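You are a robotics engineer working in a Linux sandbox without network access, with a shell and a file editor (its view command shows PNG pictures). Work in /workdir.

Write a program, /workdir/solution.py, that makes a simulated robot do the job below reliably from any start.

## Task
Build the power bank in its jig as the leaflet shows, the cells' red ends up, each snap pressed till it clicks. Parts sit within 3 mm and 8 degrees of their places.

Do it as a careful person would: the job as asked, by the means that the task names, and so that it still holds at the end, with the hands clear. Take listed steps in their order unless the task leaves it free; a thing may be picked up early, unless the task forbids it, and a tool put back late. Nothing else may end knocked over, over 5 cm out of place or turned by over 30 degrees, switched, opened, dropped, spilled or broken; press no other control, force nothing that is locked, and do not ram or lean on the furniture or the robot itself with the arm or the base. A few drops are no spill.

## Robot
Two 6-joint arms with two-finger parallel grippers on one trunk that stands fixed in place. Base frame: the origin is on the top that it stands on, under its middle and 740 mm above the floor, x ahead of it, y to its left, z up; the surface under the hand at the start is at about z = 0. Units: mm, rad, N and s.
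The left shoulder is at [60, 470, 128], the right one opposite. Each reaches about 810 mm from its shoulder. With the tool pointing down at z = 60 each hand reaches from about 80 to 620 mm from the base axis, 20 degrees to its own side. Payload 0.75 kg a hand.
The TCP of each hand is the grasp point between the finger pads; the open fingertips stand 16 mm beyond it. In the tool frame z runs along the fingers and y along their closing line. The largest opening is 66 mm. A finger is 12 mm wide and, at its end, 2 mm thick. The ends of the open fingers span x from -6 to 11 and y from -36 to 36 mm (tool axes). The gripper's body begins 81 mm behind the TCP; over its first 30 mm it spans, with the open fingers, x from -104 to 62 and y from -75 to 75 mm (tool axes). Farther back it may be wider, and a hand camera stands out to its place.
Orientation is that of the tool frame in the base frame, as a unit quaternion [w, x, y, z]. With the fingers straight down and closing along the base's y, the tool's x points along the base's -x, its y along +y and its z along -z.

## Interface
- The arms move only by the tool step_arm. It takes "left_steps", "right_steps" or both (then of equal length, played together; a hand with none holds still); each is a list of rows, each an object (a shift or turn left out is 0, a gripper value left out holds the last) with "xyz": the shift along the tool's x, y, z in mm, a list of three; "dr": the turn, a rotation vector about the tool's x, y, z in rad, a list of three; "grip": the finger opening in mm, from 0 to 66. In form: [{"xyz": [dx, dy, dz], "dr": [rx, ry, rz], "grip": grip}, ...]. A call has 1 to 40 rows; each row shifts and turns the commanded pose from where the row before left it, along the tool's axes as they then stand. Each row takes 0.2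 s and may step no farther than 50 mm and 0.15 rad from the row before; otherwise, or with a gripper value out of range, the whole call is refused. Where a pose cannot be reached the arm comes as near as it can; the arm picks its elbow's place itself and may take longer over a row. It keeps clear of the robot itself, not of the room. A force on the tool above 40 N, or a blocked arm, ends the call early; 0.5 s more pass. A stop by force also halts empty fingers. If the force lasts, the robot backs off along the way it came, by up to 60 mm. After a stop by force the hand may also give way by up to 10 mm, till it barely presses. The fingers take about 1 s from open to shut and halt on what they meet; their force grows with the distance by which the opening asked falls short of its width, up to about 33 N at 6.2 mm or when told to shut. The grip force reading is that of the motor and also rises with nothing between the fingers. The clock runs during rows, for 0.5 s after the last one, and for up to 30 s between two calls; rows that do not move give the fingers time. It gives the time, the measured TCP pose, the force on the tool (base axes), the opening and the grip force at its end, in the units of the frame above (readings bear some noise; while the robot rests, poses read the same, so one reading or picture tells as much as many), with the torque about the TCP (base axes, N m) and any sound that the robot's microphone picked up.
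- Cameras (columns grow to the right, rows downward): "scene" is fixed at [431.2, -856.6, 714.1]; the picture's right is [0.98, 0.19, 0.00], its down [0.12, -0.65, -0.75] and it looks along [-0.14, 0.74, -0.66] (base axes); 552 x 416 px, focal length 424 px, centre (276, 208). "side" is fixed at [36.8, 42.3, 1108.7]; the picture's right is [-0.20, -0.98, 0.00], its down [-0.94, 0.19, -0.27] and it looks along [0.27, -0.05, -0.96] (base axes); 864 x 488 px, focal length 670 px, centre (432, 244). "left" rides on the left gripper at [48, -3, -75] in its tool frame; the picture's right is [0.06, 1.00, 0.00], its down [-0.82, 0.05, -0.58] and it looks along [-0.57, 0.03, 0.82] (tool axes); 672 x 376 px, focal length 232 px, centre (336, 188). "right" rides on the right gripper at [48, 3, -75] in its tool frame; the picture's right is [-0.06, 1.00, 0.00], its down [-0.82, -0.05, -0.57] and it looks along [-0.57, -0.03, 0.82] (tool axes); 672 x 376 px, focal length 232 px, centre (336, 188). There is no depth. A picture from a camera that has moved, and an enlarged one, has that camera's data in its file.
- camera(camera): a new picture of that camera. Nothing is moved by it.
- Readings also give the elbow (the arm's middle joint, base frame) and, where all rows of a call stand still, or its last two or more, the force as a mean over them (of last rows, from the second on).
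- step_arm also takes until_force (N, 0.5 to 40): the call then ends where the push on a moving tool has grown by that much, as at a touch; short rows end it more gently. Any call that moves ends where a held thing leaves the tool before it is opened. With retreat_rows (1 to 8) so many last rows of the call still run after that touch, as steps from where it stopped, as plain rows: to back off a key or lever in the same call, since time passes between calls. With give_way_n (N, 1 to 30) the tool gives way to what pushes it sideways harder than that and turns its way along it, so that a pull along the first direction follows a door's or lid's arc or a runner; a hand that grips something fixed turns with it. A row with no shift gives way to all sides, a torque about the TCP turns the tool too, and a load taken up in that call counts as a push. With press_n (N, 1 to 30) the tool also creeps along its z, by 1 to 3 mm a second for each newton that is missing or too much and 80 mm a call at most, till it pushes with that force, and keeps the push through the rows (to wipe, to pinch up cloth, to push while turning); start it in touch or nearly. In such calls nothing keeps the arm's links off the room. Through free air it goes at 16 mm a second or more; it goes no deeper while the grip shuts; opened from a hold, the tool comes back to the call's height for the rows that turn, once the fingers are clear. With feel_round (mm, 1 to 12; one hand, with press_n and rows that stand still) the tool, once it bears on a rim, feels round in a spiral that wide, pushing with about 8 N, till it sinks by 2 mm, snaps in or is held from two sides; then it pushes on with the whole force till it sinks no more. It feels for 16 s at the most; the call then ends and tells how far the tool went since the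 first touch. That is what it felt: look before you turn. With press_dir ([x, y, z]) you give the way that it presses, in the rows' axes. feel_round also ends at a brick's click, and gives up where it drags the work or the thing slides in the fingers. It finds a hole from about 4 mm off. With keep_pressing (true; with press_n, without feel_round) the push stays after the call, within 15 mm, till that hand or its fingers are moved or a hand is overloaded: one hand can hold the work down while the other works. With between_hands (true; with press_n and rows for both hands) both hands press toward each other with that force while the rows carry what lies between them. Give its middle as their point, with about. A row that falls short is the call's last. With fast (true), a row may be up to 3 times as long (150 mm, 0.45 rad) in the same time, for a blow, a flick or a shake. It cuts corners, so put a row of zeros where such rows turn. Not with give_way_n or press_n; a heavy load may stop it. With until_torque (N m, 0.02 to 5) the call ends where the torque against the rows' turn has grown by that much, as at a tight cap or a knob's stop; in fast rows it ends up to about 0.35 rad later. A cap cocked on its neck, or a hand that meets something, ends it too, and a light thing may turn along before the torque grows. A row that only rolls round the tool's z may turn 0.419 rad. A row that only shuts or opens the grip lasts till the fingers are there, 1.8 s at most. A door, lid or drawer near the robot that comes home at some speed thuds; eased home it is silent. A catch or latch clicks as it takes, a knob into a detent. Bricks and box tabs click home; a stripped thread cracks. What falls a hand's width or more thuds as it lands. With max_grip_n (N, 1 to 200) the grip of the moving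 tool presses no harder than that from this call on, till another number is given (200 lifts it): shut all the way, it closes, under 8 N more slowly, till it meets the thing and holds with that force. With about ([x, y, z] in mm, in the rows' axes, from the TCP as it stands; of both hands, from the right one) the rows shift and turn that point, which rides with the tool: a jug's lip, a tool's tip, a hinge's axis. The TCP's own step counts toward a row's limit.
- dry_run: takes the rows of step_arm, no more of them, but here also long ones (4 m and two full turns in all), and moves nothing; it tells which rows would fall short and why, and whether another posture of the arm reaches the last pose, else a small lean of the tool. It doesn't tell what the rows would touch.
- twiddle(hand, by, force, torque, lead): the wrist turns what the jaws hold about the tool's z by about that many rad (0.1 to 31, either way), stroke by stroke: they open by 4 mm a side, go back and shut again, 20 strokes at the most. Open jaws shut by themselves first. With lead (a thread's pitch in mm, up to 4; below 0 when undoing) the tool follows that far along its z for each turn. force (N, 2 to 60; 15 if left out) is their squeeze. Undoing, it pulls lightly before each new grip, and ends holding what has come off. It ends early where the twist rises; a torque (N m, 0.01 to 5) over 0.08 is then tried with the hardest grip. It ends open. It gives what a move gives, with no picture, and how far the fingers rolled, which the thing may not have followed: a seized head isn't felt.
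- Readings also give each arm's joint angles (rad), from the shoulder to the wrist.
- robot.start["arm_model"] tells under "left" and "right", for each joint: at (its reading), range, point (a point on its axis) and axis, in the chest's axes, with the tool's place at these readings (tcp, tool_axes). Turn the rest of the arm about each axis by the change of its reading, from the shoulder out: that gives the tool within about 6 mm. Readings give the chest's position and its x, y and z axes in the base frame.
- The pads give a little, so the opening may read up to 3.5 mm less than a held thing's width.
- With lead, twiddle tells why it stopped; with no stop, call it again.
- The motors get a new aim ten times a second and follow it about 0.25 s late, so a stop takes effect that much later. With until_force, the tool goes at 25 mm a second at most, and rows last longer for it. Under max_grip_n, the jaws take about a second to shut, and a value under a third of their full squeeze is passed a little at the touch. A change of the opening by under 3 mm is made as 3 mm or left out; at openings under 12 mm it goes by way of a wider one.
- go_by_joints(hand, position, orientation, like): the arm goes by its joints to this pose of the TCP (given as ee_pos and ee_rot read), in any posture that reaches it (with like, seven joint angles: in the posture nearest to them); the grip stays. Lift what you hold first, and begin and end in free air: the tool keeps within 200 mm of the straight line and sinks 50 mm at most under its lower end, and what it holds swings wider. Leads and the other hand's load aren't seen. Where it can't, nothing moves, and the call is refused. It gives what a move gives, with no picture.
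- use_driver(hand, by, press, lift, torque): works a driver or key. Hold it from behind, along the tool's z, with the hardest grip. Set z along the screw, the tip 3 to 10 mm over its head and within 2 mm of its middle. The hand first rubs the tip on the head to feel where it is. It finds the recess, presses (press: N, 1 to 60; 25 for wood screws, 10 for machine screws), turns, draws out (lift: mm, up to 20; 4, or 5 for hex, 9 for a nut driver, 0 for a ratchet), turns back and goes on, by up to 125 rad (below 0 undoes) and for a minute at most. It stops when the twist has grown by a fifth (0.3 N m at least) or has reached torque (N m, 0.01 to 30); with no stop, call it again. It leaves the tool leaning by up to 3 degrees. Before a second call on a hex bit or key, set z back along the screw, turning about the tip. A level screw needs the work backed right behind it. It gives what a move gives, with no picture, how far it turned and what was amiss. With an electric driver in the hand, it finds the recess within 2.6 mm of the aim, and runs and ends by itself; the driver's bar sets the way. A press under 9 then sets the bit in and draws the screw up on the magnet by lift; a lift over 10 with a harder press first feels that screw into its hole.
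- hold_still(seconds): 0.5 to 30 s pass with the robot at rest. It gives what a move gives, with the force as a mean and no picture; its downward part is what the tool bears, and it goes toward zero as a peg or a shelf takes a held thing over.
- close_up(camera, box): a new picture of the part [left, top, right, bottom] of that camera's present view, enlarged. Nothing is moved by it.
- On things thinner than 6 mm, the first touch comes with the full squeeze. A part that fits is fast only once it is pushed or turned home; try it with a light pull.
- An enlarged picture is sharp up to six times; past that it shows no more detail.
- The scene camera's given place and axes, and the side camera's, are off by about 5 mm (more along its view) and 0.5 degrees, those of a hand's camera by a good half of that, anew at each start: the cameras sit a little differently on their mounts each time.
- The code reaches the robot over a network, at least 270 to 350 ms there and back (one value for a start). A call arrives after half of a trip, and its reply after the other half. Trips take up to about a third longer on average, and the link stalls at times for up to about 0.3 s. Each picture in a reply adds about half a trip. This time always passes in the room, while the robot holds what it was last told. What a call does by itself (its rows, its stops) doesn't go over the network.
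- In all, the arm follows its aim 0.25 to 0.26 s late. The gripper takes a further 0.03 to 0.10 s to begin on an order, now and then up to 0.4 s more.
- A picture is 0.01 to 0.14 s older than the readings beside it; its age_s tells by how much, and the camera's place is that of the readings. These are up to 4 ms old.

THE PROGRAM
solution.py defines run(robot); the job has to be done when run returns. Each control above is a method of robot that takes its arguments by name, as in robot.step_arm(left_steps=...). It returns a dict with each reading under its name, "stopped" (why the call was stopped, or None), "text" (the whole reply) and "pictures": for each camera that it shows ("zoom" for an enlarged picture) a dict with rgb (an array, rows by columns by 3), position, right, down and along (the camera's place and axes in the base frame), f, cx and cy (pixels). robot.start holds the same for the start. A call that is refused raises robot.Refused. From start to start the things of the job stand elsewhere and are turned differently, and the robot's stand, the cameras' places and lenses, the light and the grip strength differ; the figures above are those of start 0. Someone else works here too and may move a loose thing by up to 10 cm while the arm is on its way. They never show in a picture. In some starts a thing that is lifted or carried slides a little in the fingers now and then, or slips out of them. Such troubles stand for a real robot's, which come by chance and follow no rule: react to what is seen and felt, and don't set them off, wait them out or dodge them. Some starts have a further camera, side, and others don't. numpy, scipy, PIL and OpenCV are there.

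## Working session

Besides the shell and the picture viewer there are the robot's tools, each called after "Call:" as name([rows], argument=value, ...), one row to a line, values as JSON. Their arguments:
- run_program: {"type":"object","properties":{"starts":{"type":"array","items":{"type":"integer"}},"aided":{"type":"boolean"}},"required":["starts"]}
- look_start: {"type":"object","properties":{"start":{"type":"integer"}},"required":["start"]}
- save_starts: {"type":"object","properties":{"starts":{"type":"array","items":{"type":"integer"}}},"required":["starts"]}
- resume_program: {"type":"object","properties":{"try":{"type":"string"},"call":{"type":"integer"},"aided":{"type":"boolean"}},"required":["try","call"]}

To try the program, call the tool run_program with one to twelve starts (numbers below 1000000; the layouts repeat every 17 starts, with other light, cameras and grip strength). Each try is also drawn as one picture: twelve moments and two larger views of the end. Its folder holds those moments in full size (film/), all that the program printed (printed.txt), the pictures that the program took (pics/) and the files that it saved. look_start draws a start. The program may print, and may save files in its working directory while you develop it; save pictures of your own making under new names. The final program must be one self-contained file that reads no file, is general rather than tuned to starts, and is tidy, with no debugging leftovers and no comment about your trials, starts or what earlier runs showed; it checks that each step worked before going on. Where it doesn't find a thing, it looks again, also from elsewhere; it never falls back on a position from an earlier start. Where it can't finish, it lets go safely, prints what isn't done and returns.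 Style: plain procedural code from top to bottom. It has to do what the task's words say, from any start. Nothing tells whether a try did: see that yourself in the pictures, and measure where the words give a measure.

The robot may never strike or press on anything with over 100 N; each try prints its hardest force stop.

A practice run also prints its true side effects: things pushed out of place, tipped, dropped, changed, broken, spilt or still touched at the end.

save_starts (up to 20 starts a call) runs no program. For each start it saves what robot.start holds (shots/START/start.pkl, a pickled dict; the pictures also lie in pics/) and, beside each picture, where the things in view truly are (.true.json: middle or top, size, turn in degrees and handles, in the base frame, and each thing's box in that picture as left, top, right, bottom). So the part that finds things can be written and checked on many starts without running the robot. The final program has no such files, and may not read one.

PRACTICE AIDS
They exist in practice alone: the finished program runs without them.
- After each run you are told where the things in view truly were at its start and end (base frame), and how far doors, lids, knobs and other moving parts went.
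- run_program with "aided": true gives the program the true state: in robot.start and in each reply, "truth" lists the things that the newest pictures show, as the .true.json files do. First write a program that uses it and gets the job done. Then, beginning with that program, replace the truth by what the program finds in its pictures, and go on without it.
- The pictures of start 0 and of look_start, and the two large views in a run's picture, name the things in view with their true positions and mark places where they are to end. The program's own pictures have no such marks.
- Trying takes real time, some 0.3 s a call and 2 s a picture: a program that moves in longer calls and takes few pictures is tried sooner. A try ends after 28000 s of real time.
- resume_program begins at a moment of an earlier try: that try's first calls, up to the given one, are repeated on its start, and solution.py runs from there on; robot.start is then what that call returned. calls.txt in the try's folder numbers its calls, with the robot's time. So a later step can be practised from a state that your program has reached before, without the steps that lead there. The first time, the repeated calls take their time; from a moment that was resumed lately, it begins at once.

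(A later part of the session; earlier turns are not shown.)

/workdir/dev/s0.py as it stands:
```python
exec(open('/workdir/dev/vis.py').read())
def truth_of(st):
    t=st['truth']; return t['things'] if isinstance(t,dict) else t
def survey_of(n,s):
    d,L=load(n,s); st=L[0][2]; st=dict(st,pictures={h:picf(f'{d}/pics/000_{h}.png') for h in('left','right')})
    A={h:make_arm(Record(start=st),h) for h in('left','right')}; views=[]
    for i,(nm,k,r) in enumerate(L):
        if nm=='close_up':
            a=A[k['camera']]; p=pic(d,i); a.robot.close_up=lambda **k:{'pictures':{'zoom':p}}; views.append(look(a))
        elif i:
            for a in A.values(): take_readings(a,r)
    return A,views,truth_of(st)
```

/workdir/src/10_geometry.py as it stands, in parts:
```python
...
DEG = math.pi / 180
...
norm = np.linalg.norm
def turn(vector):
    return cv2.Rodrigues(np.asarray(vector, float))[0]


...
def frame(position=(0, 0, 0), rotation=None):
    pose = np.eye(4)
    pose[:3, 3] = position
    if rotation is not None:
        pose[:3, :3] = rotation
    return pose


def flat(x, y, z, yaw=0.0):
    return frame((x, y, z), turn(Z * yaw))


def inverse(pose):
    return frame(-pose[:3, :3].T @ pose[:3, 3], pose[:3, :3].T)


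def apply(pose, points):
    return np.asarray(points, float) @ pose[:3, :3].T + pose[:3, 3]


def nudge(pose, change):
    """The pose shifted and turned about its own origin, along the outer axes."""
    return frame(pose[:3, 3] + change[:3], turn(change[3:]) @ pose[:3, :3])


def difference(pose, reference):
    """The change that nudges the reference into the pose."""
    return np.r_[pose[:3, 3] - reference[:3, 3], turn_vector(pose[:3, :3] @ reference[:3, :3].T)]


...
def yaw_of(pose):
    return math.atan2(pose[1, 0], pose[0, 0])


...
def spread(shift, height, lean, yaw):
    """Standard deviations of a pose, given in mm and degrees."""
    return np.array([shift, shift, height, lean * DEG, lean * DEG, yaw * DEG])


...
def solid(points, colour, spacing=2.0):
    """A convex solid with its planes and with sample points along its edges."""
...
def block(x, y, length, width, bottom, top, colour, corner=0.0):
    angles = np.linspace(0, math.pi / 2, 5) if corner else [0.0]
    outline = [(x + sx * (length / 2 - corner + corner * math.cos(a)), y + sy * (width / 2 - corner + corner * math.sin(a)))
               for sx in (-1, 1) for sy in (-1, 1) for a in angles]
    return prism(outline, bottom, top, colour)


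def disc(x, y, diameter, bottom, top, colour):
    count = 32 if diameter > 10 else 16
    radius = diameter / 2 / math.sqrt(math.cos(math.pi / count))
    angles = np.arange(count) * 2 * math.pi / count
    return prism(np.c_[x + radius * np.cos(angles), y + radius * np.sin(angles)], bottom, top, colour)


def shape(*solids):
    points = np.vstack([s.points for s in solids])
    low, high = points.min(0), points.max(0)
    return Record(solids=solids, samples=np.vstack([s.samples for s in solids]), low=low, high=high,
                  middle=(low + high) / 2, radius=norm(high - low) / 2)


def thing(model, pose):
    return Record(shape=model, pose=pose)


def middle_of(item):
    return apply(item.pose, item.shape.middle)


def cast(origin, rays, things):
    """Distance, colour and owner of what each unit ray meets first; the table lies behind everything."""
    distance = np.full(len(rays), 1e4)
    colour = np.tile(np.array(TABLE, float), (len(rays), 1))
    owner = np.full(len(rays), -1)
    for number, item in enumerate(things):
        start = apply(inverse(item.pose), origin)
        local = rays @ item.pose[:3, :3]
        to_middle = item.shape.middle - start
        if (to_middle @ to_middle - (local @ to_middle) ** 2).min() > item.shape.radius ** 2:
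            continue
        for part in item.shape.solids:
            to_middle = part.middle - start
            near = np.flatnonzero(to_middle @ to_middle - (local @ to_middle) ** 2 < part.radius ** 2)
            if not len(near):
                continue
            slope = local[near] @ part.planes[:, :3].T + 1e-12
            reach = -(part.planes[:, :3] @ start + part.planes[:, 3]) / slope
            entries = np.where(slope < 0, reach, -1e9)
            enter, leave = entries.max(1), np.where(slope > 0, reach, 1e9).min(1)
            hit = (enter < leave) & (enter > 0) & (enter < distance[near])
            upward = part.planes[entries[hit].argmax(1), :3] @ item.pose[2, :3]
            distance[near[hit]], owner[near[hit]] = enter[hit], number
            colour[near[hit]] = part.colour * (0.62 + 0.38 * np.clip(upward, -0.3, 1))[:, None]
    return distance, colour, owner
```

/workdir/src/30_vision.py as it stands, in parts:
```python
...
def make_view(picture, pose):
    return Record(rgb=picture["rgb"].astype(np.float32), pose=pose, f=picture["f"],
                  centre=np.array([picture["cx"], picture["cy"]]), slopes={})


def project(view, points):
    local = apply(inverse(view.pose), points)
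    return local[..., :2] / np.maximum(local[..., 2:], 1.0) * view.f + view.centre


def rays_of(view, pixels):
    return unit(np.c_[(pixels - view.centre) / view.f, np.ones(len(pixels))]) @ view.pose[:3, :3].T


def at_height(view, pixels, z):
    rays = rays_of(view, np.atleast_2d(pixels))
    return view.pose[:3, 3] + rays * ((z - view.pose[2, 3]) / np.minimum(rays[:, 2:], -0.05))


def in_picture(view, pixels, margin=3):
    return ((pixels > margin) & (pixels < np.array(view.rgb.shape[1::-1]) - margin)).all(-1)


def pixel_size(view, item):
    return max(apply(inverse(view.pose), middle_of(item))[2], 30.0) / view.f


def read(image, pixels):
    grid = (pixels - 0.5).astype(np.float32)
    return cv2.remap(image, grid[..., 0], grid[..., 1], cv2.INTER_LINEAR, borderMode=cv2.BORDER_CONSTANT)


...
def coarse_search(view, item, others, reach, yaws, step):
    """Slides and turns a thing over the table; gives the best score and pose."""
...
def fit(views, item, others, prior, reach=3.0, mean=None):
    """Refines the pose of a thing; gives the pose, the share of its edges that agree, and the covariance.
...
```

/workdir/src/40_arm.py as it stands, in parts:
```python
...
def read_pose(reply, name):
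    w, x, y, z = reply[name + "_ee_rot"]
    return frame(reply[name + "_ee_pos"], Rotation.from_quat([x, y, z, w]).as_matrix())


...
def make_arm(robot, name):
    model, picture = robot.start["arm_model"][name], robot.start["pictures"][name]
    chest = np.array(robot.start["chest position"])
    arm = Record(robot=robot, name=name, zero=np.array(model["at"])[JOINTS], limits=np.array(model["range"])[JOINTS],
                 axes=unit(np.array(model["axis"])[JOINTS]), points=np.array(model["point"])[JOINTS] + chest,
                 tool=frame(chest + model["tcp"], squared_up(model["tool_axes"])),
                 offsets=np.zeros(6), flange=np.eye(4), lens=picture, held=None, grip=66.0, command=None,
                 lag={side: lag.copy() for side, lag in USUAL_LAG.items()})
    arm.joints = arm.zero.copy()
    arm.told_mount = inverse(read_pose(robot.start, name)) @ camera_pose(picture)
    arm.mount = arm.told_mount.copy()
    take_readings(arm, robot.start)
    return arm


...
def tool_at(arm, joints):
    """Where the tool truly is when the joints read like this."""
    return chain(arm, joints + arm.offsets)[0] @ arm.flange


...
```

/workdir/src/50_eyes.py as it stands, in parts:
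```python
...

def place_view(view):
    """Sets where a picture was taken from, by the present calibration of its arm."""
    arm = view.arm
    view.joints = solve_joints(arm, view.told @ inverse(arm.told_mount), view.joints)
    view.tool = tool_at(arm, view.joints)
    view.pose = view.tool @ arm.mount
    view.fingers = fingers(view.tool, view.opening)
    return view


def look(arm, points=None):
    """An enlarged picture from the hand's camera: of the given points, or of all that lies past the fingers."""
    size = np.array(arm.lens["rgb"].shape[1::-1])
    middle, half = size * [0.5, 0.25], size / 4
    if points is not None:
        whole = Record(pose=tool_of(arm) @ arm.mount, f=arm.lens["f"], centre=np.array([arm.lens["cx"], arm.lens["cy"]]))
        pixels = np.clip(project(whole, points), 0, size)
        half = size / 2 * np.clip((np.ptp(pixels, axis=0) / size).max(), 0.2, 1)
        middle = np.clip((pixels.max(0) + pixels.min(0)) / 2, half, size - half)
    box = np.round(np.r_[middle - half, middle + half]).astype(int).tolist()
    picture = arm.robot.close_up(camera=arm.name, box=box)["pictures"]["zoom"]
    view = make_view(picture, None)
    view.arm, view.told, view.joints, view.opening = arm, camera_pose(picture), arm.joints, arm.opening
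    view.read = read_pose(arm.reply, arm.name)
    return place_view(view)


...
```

```bash
cd /workdir; python3 - <<'E'
s=open('src/10_geometry.py').read()
a=s.index('def shape(*solids)'); b=s.index('def thing(')
s=s[:a]+'''def shape(*solids):
    points = np.vstack([s.points for s in solids])
    low, high = points.min(0), points.max(0)
    corners = np.array([(x, y, z) for x in (low[0], high[0]) for y in (low[1], high[1]) for z in (low[2], high[2])])
    return Record(solids=solids, samples=np.vstack([s.samples for s in solids]), low=low, high=high, corners=corners,
                  middle=(low + high) / 2, radius=norm(high - low) / 2)


def part(name, repeats, colour, *solids):
    """A named shape that looks the same so many times in a full turn about its z."""
    model = shape(*solids)
    model.name, model.repeats, model.colour = name, repeats, np.array(colour, float)
    return model


def resting(model, rotation):
    """The pose in which a shape, turned like this, lies on the table at the origin."""
    corners = model.corners @ rotation.T
    return frame(-np.r_[corners[:, :2].mean(0), corners[:, 2].min()], rotation)


'''+s[b:]
s=s.replace('''def cast(origin''','''def corners_of(item):
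    return apply(item.pose, item.shape.corners)


def cast(origin''')
s=s.replace('for part in item.shape.solids:','for piece in item.shape.solids:').replace('part.middle','piece.middle').replace('part.radius','piece.radius').replace('part.planes','piece.planes').replace('part.colour *','piece.colour *')
open('src/10_geometry.py','w').write(s)
E
cat > src/20_shapes.py <<'E'

# ---------------------------------------------------------------- the things of the job
# Each origin lies in the middle of the underside; x runs to the right of the leaflet's view from above.

TABLE, STEEL, WHITE, BLACK = (120, 155, 125), (175, 175, 172), (205, 202, 190), (28, 28, 28)
GREEN, RED, YELLOW, ORANGE = (45, 130, 62), (185, 52, 45), (200, 182, 78), (190, 100, 48)
PORT, TEAL, PAD, NAVY = (45, 60, 165), (85, 115, 125), (55, 100, 140), (20, 65, 125)
BOARD, GREY, SOOT, CARD = (36, 92, 52), (66, 66, 70), (42, 42, 42), (160, 122, 70)
SOCKETS = [(21.5 * (i - 1.5), 21.5 * (j - 0.5)) for j in range(2) for i in range(4)]
CORNERS = [(sx, sy) for sx in (-1, 1) for sy in (-1, 1)]
SIDES = (-1, 1)
ROUND = 1000

JIG = part("jig", 2, STEEL, block(0, 0, 149.6, 103.8, 0, 6, STEEL, 6),
           *[disc(65 * sx, 42.1 * sy, 8.8, 6, 8.5, STEEL) for sx, sy in CORNERS],
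           *[block(0, 34.7 * s, 88, 9.2, 6, 14.5, STEEL) for s in SIDES],
           *[block(56.2 * s, 0, 9.2, 48, 6, 14.5, STEEL) for s in SIDES],
           block(0, 0, 99.6, 56.6, 6, 10, (50, 50, 50), 3),
           *[block(0, 26.6 * s, 96, 3.4, 10, 16, BLACK) for s in SIDES],
           *[block(48.1 * s, 0, 3.4, 53, 10, 16, BLACK) for s in SIDES],
           *[block(0, 25.3 * s, 94.6, 1.2, 16, 21, BLACK) for s in SIDES],
           *[block(46.8 * s, 0, 1.2, 51.6, 16, 21, BLACK) for s in SIDES],
           *[disc(x, y, 12, 10, 10.1, STEEL) for x, y in SOCKETS])
LOWER = part("lower spacer", 2, SOOT, block(0, 0, 90, 47, 0, 26, GREY),
             *[disc(x, y, 20.9, 26, 26.05, BLACK) for x, y in SOCKETS])
CELL = part("cell", ROUND, GREEN, disc(0, 0, 18.3, 0, 64.5, GREEN), disc(0, 0, 18.4, 57, 60, (150, 55, 30)),
            disc(0, 0, 14.5, 64.5, 64.6, WHITE), disc(0, 0, 7, 64.6, 65, (150, 150, 148)))
UPPER = part("upper spacer", 2, ORANGE, block(0, 0, 90, 47, 0, 15, ORANGE),
             *[disc(x, y, 6.2, 15, 15.05, STEEL) for x, y in SOCKETS], *[disc(39 * s, 0, 5, 15, 21, ORANGE) for s in SIDES])
PLATE = part("contact plate", 2, YELLOW, block(0, 0, 88, 44, 0, 3, YELLOW),
             *[block(0, 10.75 * s, 68, 6, 3, 3.05, (150, 148, 145)) for s in SIDES],
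             *[disc(39 * s, 0, 6.6, 3, 3.05, (90, 85, 75)) for s in SIDES],
             *[block(31.1 * sx, 17 * sy, 1.3, 6, 3, 4.6, BLACK) for sx, sy in CORNERS],
             *[block(27 * sx, 21.1 * sy, 6, 1.3, 3, 4.6, BLACK) for sx, sy in CORNERS])
CIRCUIT = part("charging circuit", 1, BOARD, block(0, 0, 60, 40, 0, 2.2, BOARD),
               *[block(-19, 9 * s, 13.8, 7, 2.2, 14.7, (50, 85, 60)) for s in SIDES],
               *[block(-19, 9 * s, 13.8, 7, 14.7, 14.75, STEEL) for s in SIDES],
               *[block(-19, 9 * s, 12, 5.3, 14.75, 14.8, PORT) for s in SIDES],
               block(-2.4, -12.5, 8.5, 8.5, 2.2, 6.3, (72, 72, 72)),
               *[block(13 + 13.1 * s, 7, 1.3, 16, 2.2, 3.8, BLACK) for s in SIDES],
               *[block(13 + 9 * sx, 7 + 9.1 * sy, 6, 1.3, 2.2, 3.8, BLACK) for sx, sy in CORNERS],
               *[block(19 + 7.1 * s, -12, 1.3, 12, 2.2, 3.8, BLACK) for s in SIDES],
               *[block(19, -12 + 7.1 * s, 12, 1.3, 2.2, 3.8, BLACK) for s in SIDES])
DISPLAY = part("charge display", 1, (50, 58, 60), block(0, 0, 24, 16, 0, 11, WHITE, 1),
               block(0, 0, 22, 14, 11, 11.05, BLACK), block(7.2, -2, 3, 4, 11.05, 11.1, TEAL),
               *[block(x, 0, 5.2, 8.6, 11.05, 11.1, (62, 80, 86), 2) for x in (-5.5, 1)])
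EMITTER = part("torch emitter", ROUND, (210, 198, 85), disc(0, 0, 12, 0, 11, STEEL), disc(0, 0, 10, 11, 11.05, (210, 198, 85)))
SLEEVE = part("sleeve", 2, NAVY, *[block(0, 27.75 * s, 100, 1.5, 0, 84, NAVY) for s in SIDES],
              *[block(49.25 * s, 0, 1.5, 57, 0, 84, NAVY) for s in SIDES])
CAP = part("top cap", 1, SOOT, block(0, 0, 94.6, 51.6, 0, 7, BLACK), block(0, 0, 100, 57, 7, 15, SOOT, 2),
           *[block(-19, 9 * s, 15.3, 8.2, 15, 15.05, STEEL) for s in SIDES],
           *[block(-19, 9 * s, 12.4, 5.8, 15.05, 15.1, PORT) for s in SIDES],
           block(13, 7, 24, 16, 15, 15.05, TEAL, 2), disc(19, -12, 11, 15, 15.05, (210, 198, 85)))
KNOB = part("red knob", ROUND, RED, disc(0, 0, 13, 0, 7, RED))

TRAY = part("tray", 1, STEEL, block(0, 0, 234, 132, 0, 2, STEEL, 6), block(-50, 39, 70, 30, 2, 12, PAD),
            block(60, 39, 70, 30, 2, 12, PAD), block(76, -35, 44, 28, 2, 12, PAD), block(-81, -35, 17, 11, 2, 12, PAD),
            block(-31, -35, 8.4, 8.4, 2, 12, PAD), block(14, -35, 9, 9, 2, 12, PAD))
RACK = part("rack", 2, WHITE, block(0, 0, 186, 85, 0, 19, WHITE),
            *[disc(46.7 * (i - 1.5), 23.35 * s, 19.2, 19, 19.05, (110, 108, 100)) for i in range(4) for s in SIDES])
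LEAFLET = part("leaflet", 1, WHITE, solid([(215 * s, y, z) for s in SIDES for y, z in ((0, 0), (153, 262), (156, 0))], WHITE))
CARTON = part("carton", 2, CARD, block(0, 0, 200, 140, 0, 135, CARD))

# One finger, in the tool's axes with the jaws shut; the other is its mirror image.
WEDGE = [(9.5, 0, 16), (9.6, 1.5, 16), (-0.2, 0, 16), (-0.2, 1.5, 16),
         (24.5, 7.6, -57.6), (24, 36.2, -57.6), (-28.1, 8.1, -57.6), (-24, 36.2, -57.6)]
KNUCKLE = [(16 + 10.5 * math.cos(a), y, -49 + 10.5 * math.sin(a)) for a in np.arange(12) * math.pi / 6 for y in (7, 29)]
SLIDE = [(x, y, z) for x in (-25, 22) for y in (7.5, 33) for z in (-57.6, -80)]
FINGERS = {side: shape(*[solid(np.array(points) * [1, side, 1], (30, 35, 30)) for points in (WEDGE, KNUCKLE, SLIDE)])
           for side in SIDES}
TIP = np.array([4.6, 0, 16])


def fingers(tool, opening):
    return [thing(FINGERS[side], tool @ frame(Y * side * opening / 2)) for side in SIDES]
E
cat > src/55_find.py <<'E'

# ---------------------------------------------------------------- finding things by their colour and outline

GRID = 2.5  # mm for each pixel of a plan of the table


def colour_gap(rgb, colour):
    ratio = np.log((rgb + 20) / (colour + 20))
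    level = ratio.mean(-1)
    return ((ratio - level[..., None]) ** 2).sum(-1) + 0.08 * level ** 2


def colour_plan(views, colour, height):
    """A plan of how much the pictures show a colour at a height, with the place of the plan's first pixel."""
    outlines = [at_height(view, np.array(view.rgb.shape[1::-1]) * [(0, 0), (1, 0), (1, 1), (0, 1)], height) for view in views]
    low = np.maximum(np.vstack(outlines).min(0)[:2], (-200, -720))
    size = np.maximum((np.minimum(np.vstack(outlines).max(0)[:2], (850, 720)) - low) / GRID, 8).astype(int)
    total, seen = np.zeros(size[::-1], np.float32), np.zeros(size[::-1], np.float32)
    for view, outline in zip(views, outlines):
        small = cv2.resize(view.rgb, None, fx=0.5, fy=0.5, interpolation=cv2.INTER_AREA)
        alike = np.exp(-2.5 * colour_gap(small, colour) / colour_gap(np.array(TABLE), colour)).astype(np.float32)
        clear = np.ones_like(alike)
        for item in view.fingers:
            for piece in item.shape.solids:
                hull = cv2.convexHull(np.round(project(view, apply(item.pose, piece.points)) / 2).astype(np.int32))
                cv2.fillConvexPoly(clear, hull, 0)
        warp = cv2.getPerspectiveTransform(np.float32(project(view, outline) / 2 - 0.5), np.float32((outline[:, :2] - low) / GRID))
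        clear = cv2.erode(clear, np.ones((5, 5)))
        total += cv2.warpPerspective(alike * clear, warp, tuple(size.tolist()))
        seen += cv2.warpPerspective(clear, warp, tuple(size.tolist()))
    return total / np.maximum(seen, 1), low


def patch_kernel(inner, outer, yaw):
    """Gives the mean over a turned rectangle, less that over its surround; both are (x, y, length, width)."""
    count = math.ceil((norm(outer[:2]) + norm(outer[2:]) / 2) / GRID)
    x, y = np.meshgrid(*[np.arange(-count, count + 1) * GRID] * 2)
    along, across = x * math.cos(yaw) + y * math.sin(yaw), y * math.cos(yaw) - x * math.sin(yaw)
    inside, within = ((abs(along - r[0]) <= r[2] / 2) & (abs(across - r[1]) <= r[3] / 2) for r in (inner, outer))
    return np.float32(inside / inside.sum() - 0.7 * (within & ~inside) / (within & ~inside).sum())


def patches(plan, low, inner, outer, yaws, most):
    """The places and turns at which a rectangle stands out of a plan, the clearest first."""
    scores = np.array([cv2.filter2D(plan, -1, patch_kernel(inner, outer, yaw), borderType=cv2.BORDER_CONSTANT) for yaw in yaws])
    best, found = scores.max(0), []
    while len(found) < most and best.max() > 0.1:
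        row, column = np.unravel_index(best.argmax(), best.shape)
        found.append(flat(*(low + GRID * np.array([column, row])), 0, yaws[scores[:, row, column].argmax()]))
        cv2.circle(best, (int(column), int(row)), int(max(0.6 * min(inner[2:]), 14) / GRID), 0, -1)
    return found


def hunches(views, model, rest, most):
    """Poses in which the colours suggest that a thing lies."""
    length, width, height = np.ptp(apply(rest, model.corners), axis=0)
    plan, low = colour_plan(views, model.colour, rest[2, 3] + (model.middle @ rest[2, :3]) + 0.2 * height)
    yaws = [0.0] if abs(length - width) < 2 else np.arange(0, 180, 6 if length > 120 else 12) * DEG
    margin = 8 + 0.4 * height
    return [pose @ rest for pose in patches(plan, low, np.array([0, 0, 0.85 * length, 0.85 * width]),
                                            np.array([0, 0, length + margin, width + margin]), yaws, most)]


def share_shown(view, item):
    points = apply(item.pose, item.shape.middle + 0.8 * (item.shape.corners - item.shape.middle))
    pixels = project(view, points)
    shown = in_picture(view, pixels)
    if shown.any():
        shown &= cast(view.pose[:3, 3], rays_of(view, pixels), view.fingers)[2] < 0
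    return shown.mean()


def colour_match(view, item, others):
    """How well the colours of a thing agree with a picture, from 0 to 1."""
    outline = project(view, corners_of(item))
    pixels = np.stack(np.meshgrid(*[np.linspace(a, b, 36) for a, b in zip(outline.min(0), outline.max(0))]), -1)
    seen, pixels = read(view.rgb, pixels).reshape(-1, 3), pixels.reshape(-1, 2)
    _, colour, owner = cast(view.pose[:3, 3], rays_of(view, pixels), [item] + list(others))
    own = (owner == 0) & in_picture(view, pixels)
    return np.exp(-colour_gap(seen[own], colour[own]) / 0.05).mean() if own.sum() > 20 else 0.0


def neighbours(item, things, distance=110):
    return [other for other in things if other is not item
            and norm(middle_of(other) - middle_of(item)) < distance + item.shape.radius + other.shape.radius]


def turned(item, yaw):
    """The thing turned about the upright through its middle."""
    middle = middle_of(item)
    return thing(item.shape, frame(middle, turn(Z * yaw)) @ frame(-middle) @ item.pose)


def examine(views, item, things, reach, yaws, lean=3.0):
    """Fits a thing near its supposed pose in the pictures that show it best; gives it with a score."""
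    shares = [share_shown(view, item) for view in views]
    ranked = sorted(range(len(views)), key=lambda k: -shares[k] ** 2 / pixel_size(views[k], item))
    others, prior, scores = neighbours(item, things), spread(reach, 8, lean, 8), []
    for view in [views[k] for k in ranked[:3] if shares[k] >= max(0.3, max(shares) - 0.3)]:
        hiding = others + view.fingers
        step = max(1.0, 1.8 * pixel_size(view, item))
        _, pose = coarse_search(view, item, hiding, 6 if scores else reach, [0] if scores else yaws, step)
        result = fit([view], thing(item.shape, pose), hiding, prior, 2.5 * step, item.pose if scores else None)
        scores.append(result.quality * math.sqrt(colour_match(view, thing(item.shape, result.pose), hiding)))
        if scores[0] < 0.25:
            break
        if scores[-1] > 0.7 * scores[0]:
            item, prior = thing(item.shape, result.pose), result.covariance + np.diag(spread(1.5, 1, 0.5, 0.5) ** 2)
    return Record(shape=item.shape, pose=item.pose, score=(max(scores) + np.mean(scores)) / 2 if scores else 0.0)


def sightings(views, model, rest, things, most):
    """The things of one kind that the pictures show resting in a given way, the surest first."""
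    upright = abs(rest[2, 2]) > 0.7
    halves = [0] if model.repeats > 1 and upright else [0, math.pi]
    yaws = [0] if model.repeats == ROUND and upright else np.array([-8, -4, 0, 4, 8]) * DEG
    found = []
    for pose in hunches(views, model, rest, most):
        item = thing(model, pose)
        if all(norm(middle_of(item) - middle_of(other)) > 14 for other in found if other.score > 0.5):
            reach = 22 if model is CELL and upright else 12
            found.append(max((examine(views, turned(item, half), things, reach, yaws) for half in halves), key=lambda s: s.score))
    return sorted(found, key=lambda s: -s.score)
E
cat > src/52_calibrate.py <<'E'

# ---------------------------------------------------------------- calibrating the arms against the jig

def fit_mount(arm, views):
    """Finds where the camera sits on the hand, from the fingertips in its pictures."""
    wedges = shape(*[solid((np.array(WEDGE) + Y * views[0].opening / 2) * [1, side, 1], (30, 35, 30), 1.0) for side in SIDES])
    wedges.samples = wedges.samples[wedges.samples[:, 2] > -8]
    own = [Record(**{**vars(view), "pose": arm.mount}) for view in views]
    pose = np.eye(4)
    for reach in (6.0, 2.0):
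        result = fit(own, thing(wedges, pose), [], np.r_[4, 4, 4, 0.01 * DEG, 0.01 * DEG, 0.2 * DEG], reach, np.eye(4))
        pose = result.pose
    arm.mount = inverse(pose) @ arm.mount
    return result.quality


def measure_jig(view, pose, reach):
    """Notes in a picture where the jig lies in the camera's axes; False if it does not show well."""
    step = max(1.0, reach / 10)
    _, pose = coarse_search(view, thing(JIG, pose), view.fingers, reach, np.array([0] if reach < 10 else [-6, -3, 0, 3, 6]) * DEG, step)
    for span in (3 * step, 2.0):
        result = fit([view], thing(JIG, pose), view.fingers, spread(20, 20, 5, 5), span)
        pose = result.pose
    if result.quality < 0.55 or result.support < 70:
        return False
    lever = np.eye(6)
    lever[:3, 3:] = np.cross(np.eye(3), pose[:3, 3] - view.pose[:3, 3]).T
    noise = 4 * result.covariance + lever @ np.diag(spread(0.3, 0.3, 0.1, 0.1) ** 2) @ lever.T
    view.jig, view.trust = inverse(view.pose) @ pose, np.linalg.inv(np.linalg.cholesky(noise))
    return True


def adjust(arms, views, jig):
    """Solves for the errors of the joints and of the mounts that make all pictures of the jig agree; gives the jig's pose."""
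    seen = [view for view in views if view.jig is not None]
    doubt = np.r_[[2.5 * DEG] * 6, 0.6, 0.6, 0.6, [0.35 * DEG] * 2]

    def settle(values):
        for arm, own in zip(arms, values[3:].reshape(len(arms), -1)):
            arm.errors, arm.offsets, arm.flange = own, own[:6], frame(own[6:9])
            arm.mount = frame(TIP, turn(np.r_[own[9:], 0])) @ frame(-TIP) @ arm.first_mount
        return flat(values[0], values[1], 0, values[2])

    def misses(values):
        pose = settle(values)
        return np.concatenate([view.trust @ difference(tool_at(view.arm, view.joints) @ view.arm.mount @ view.jig, pose)
                               for view in seen] + [arm.errors / doubt for arm in arms])

    first = np.concatenate([[jig[0, 3], jig[1, 3], yaw_of(jig)]] + [arm.errors for arm in arms])
    jig = settle(least_squares(misses, first, loss="soft_l1", f_scale=2.0, x_scale=np.r_[5, 5, 0.02, np.tile(doubt, len(arms))]).x)
    for view in views:
        place_view(view)
    return jig


def spot_jig(view):
    """Looks for the jig in one picture, without knowing how the camera is turned."""
    plan, low = colour_plan([view], np.array(SOOT, float), 14)
    for pose in patches(plan, low, np.array([0, 0, 95, 54]), np.array([0, 0, 135, 90]), np.arange(-180, 0, 8) * DEG, 3):
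        if measure_jig(view, pose, 20):
            return True
    return False
E
python3 - <<'E'
s=open('/workdir/src/50_eyes.py').read()
s=s.replace("    view = make_view(picture, None)\n","    view = make_view(picture, None)\n    view.rgb *= arm.gain\n")
s=s.replace("view.read = read_pose(arm.reply, arm.name)","view.read, view.jig = read_pose(arm.reply, arm.name), None")
s=s.replace('''def place_view''','''def colour_gain(picture):
    """The factors that give the table its usual colour in the pictures of a camera."""
    pixels = picture["rgb"].reshape(-1, 3).astype(np.float32)
    red, green, blue = pixels.T
    table = (green > 1.08 * red) & (green > 1.03 * blue) & (green > 60)
    return np.float32(TABLE) / np.median(pixels[table if table.mean() > 0.03 else green > 60], axis=0)


def place_view''')
open('/workdir/src/50_eyes.py','w').write(s)
s=open('/workdir/src/40_arm.py').read()
s=s.replace("offsets=np.zeros(6), flange","errors=np.zeros(11), offsets=np.zeros(6), flange").replace("lens=picture,","lens=picture, gain=colour_gain(picture),")
open('/workdir/src/40_arm.py','w').write(s)
E
cat >> dev/s0.py <<'E'
def calibrated(n,s,verbose=False):
    A,views,tr=survey_of(n,s); t0=time.time()
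    for a in A.values():
        own=[v for v in views if v.arm is a]; a.told_mount=nudge(a.told_mount,np.mean([difference(inverse(v.read)@v.told,a.told_mount) for v in own],0)); a.mount=a.told_mount
        q=fit_mount(a,own[:4]); a.first_mount=a.mount
        if verbose: print(a.name,round(q,2),(a.mount-a.told_mount)[:3,3],end=' ')
    for v in views: place_view(v)
    ok=[spot_jig(v) for v in views]; P=[v.pose@v.jig for v in views if v.jig is not None]
    jig=adjust(list(A.values()),views,P[0])
    if verbose: print(np.array(ok)*1,jig[:2,3],round(yaw_of(jig)/DEG,1),round(time.time()-t0,1))
    return A,views,tr,jig
import time
E
cat > dev/t4.py <<'E'
exec(open('/workdir/dev/s0.py').read())
for s in range(17,26):
    A,views,tr,jig=calibrated(9,s,True); print('   ',[a.offsets/DEG for a in A.values()])
E
python3 dev/t4.py
```

```text
left 0.95 [ 3.4   2.41 -1.52] right 0.99 [ 5.36  0.08 -4.27] [0 0 0 0 0 0 0 0 0 1 0 0 0 0 1 1] [295.92 -87.08] -89.6 5.8
    [array([ 0.,  0.,  0.,  0., -0.,  0.]), array([-0.38,  0.1 ,  2.69, -4.35, -7.15, -4.33])]
left 0.93 [-3.81 -0.9   1.26] right 1.0 [ 1.9   3.28 -1.72] [0 0 0 0 0 0 0 0 1 1 0 0 0 0 0 0] [263.72 -98.57] -89.8 5.6
    [array([-0.,  0., -0., -0.,  0., -0.]), array([ 0.  , -0.04,  0.23,  1.37, -0.21,  0.13])]
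left 0.98 [ 1.58 -2.2  -2.08] right 0.96 [1.05 2.44 3.1 ] [1 1 0 0 0 0 0 0 1 1 0 0 0 0 0 0] [309.22  -1.12] -90.6 5.1
    [array([ 1.58,  0.54, -0.46, -2.51, -0.71,  2.33]), array([-0.16, -0.23,  0.61, -0.37,  2.07,  0.42])]
left 0.93 [-0.75  2.52  1.58] right 0.99 [ 3.01 -1.41  0.63] [1 1 0 0 0 0 0 0 1 0 0 0 0 0 1 0] [210.92 -55.01] -91.2 5.4
    [array([ 1.7 ,  0.69, -0.94, -0.34, -1.48, -3.86]), array([-0.  , -0.46,  0.33, -1.3 , -0.88,  3.31])]
left 0.94 [-0.25 -0.3   2.46] right 0.95 [1.49 1.8  0.74] [1 1 0 0 0 0 0 0 1 1 0 0 0 0 0 0] [319.28  48.47] -90.3 5.0
    [array([ 1.09,  0.63, -0.68, -2.52, -1.89,  0.96]), array([ 0.23,  0.53, -0.75, -1.77, -0.72,  1.69])]
left 0.95 [3.11 1.47 2.85] right 0.95 [-1.06  2.52  0.8 ] [1 1 0 0 0 0 0 0 1 1 0 0 0 0 0 0] [308.95 -50.71] -90.4 4.8
    [array([ 1.62,  0.17,  0.05, -3.32,  0.31, -2.09]), array([-0.41, -0.38,  0.73,  0.67,  1.69,  0.99])]
left 0.98 [-2.05 -0.21  3.81] right 1.0 [1.17 1.45 0.05] [1 1 0 0 0 0 0 0 1 1 0 0 0 0 0 0] [319.86 -49.9 ] -90.2 4.9
    [array([ 1.45,  0.77, -0.75, -3.66, -2.04, -1.12]), array([ 0.31,  0.36, -0.46, -1.31, -1.35,  0.72])]
left 0.97 [0.15 0.41 3.78] right 0.98 [-1.59  3.98  7.8 ] [0 1 0 0 0 0 0 0 0 1 0 0 0 0 0 0] [210.74 -52.66] -89.3 5.1
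    [array([-0.48, -0.15,  0.4 ,  1.05,  1.23,  0.64]), array([-1.02, -0.46,  0.14,  1.73,  1.39,  0.88])]
left 0.93 [-4.05 -0.98  4.69] right 0.97 [-0.5  -3.15 -0.6 ] [0 1 0 0 0 0 0 0 1 1 0 0 0 0 0 0] [264.34 -53.19] -90.3 5.0
    [array([ 0.33,  0.27, -0.04,  0.43, -0.2 ,  0.03]), array([ 0.26,  0.11,  0.2 , -1.59,  0.16,  1.36])]
```

```bash
cd /workdir && ls -la . src dev && cat build.py
```

```text
.:
total 80
drwxr-xr-x  9 agent agent  4096 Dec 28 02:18 .
drwxr-xr-x 22 root  root   4096 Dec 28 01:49 ..
-rw-r--r--  1 agent agent   261 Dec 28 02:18 build.py
drwxr-xr-x  3 agent agent  4096 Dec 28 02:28 dev
-rw-r--r--  1 agent agent   614 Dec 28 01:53 mont.py
drwxr-xr-x  2 agent agent  4096 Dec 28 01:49 pics
drwxr-xr-x 19 agent agent  4096 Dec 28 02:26 runs
drwxr-xr-x 19 agent agent  4096 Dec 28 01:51 shots
-rw-r--r--  1 agent agent 28992 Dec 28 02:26 solution.py
drwxr-xr-x  2 agent agent  4096 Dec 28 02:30 src
drwxr-xr-x  3 agent agent  4096 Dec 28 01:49 start0
drwxr-xr-x  2 agent agent  4096 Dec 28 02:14 view

dev:
total 124
drwxr-xr-x 3 agent agent  4096 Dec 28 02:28 .
drwxr-xr-x 9 agent agent  4096 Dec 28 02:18 ..
drwxr-xr-x 2 agent agent  4096 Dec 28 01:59 __pycache__
-rw-r--r-- 1 agent agent  3787 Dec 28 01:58 base.py
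-rw-r--r-- 1 agent agent  2729 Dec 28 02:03 cal1.py
-rw-r--r-- 1 agent agent 10465 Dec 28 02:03 cal6.pkl
-rw-r--r-- 1 agent agent 33395 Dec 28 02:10 cal6b.pkl
-rw-r--r-- 1 agent agent  1524 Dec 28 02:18 e1.py
-rw-r--r-- 1 agent agent  1280 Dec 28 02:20 e2.py
-rw-r--r-- 1 agent agent   847 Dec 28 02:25 e3.py
-rw-r--r-- 1 agent agent   589 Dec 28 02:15 g0.py
-rw-r--r-- 1 agent agent  3248 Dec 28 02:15 p6.pkl
-rw-r--r-- 1 agent agent  1264 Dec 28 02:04 rect.py
-rw-r--r-- 1 agent agent   873 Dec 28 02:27 runs.py
-rw-r--r-- 1 agent agent  1331 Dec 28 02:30 s0.py
-rw-r--r-- 1 agent agent   463 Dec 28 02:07 t1.py
-rw-r--r-- 1 agent agent  2718 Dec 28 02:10 t2.py
-rw-r--r-- 1 agent agent  1987 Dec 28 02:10 t3.py
-rw-r--r-- 1 agent agent   153 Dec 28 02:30 t4.py
-rw-r--r-- 1 agent agent   542 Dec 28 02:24 t5.py
-rw-r--r-- 1 agent agent  3099 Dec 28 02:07 vis.py

src:
total 56
drwxr-xr-x 2 agent agent 4096 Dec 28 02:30 .
drwxr-xr-x 9 agent agent 4096 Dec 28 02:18 ..
-rw-r--r-- 1 agent agent 6472 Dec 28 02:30 10_geometry.py
-rw-r--r-- 1 agent agent 5580 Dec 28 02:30 20_shapes.py
-rw-r--r-- 1 agent agent 8064 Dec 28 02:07 30_vision.py
-rw-r--r-- 1 agent agent 8008 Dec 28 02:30 40_arm.py
-rw-r--r-- 1 agent agent 2382 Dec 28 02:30 50_eyes.py
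-rw-r--r-- 1 agent agent 3125 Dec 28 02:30 52_calibrate.py
-rw-r--r-- 1 agent agent 7036 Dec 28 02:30 55_find.py
import sys,glob
parts=[open(f).read() for f in sorted(glob.glob('/workdir/src/*.py'))]
if len(sys.argv)>1: parts+=[open('/workdir/dev/'+n+'.py').read() for n in sys.argv[1:]]
open('/workdir/solution.py','w').write('\n'.join(p.rstrip('\n')+'\n' for p in parts))
```

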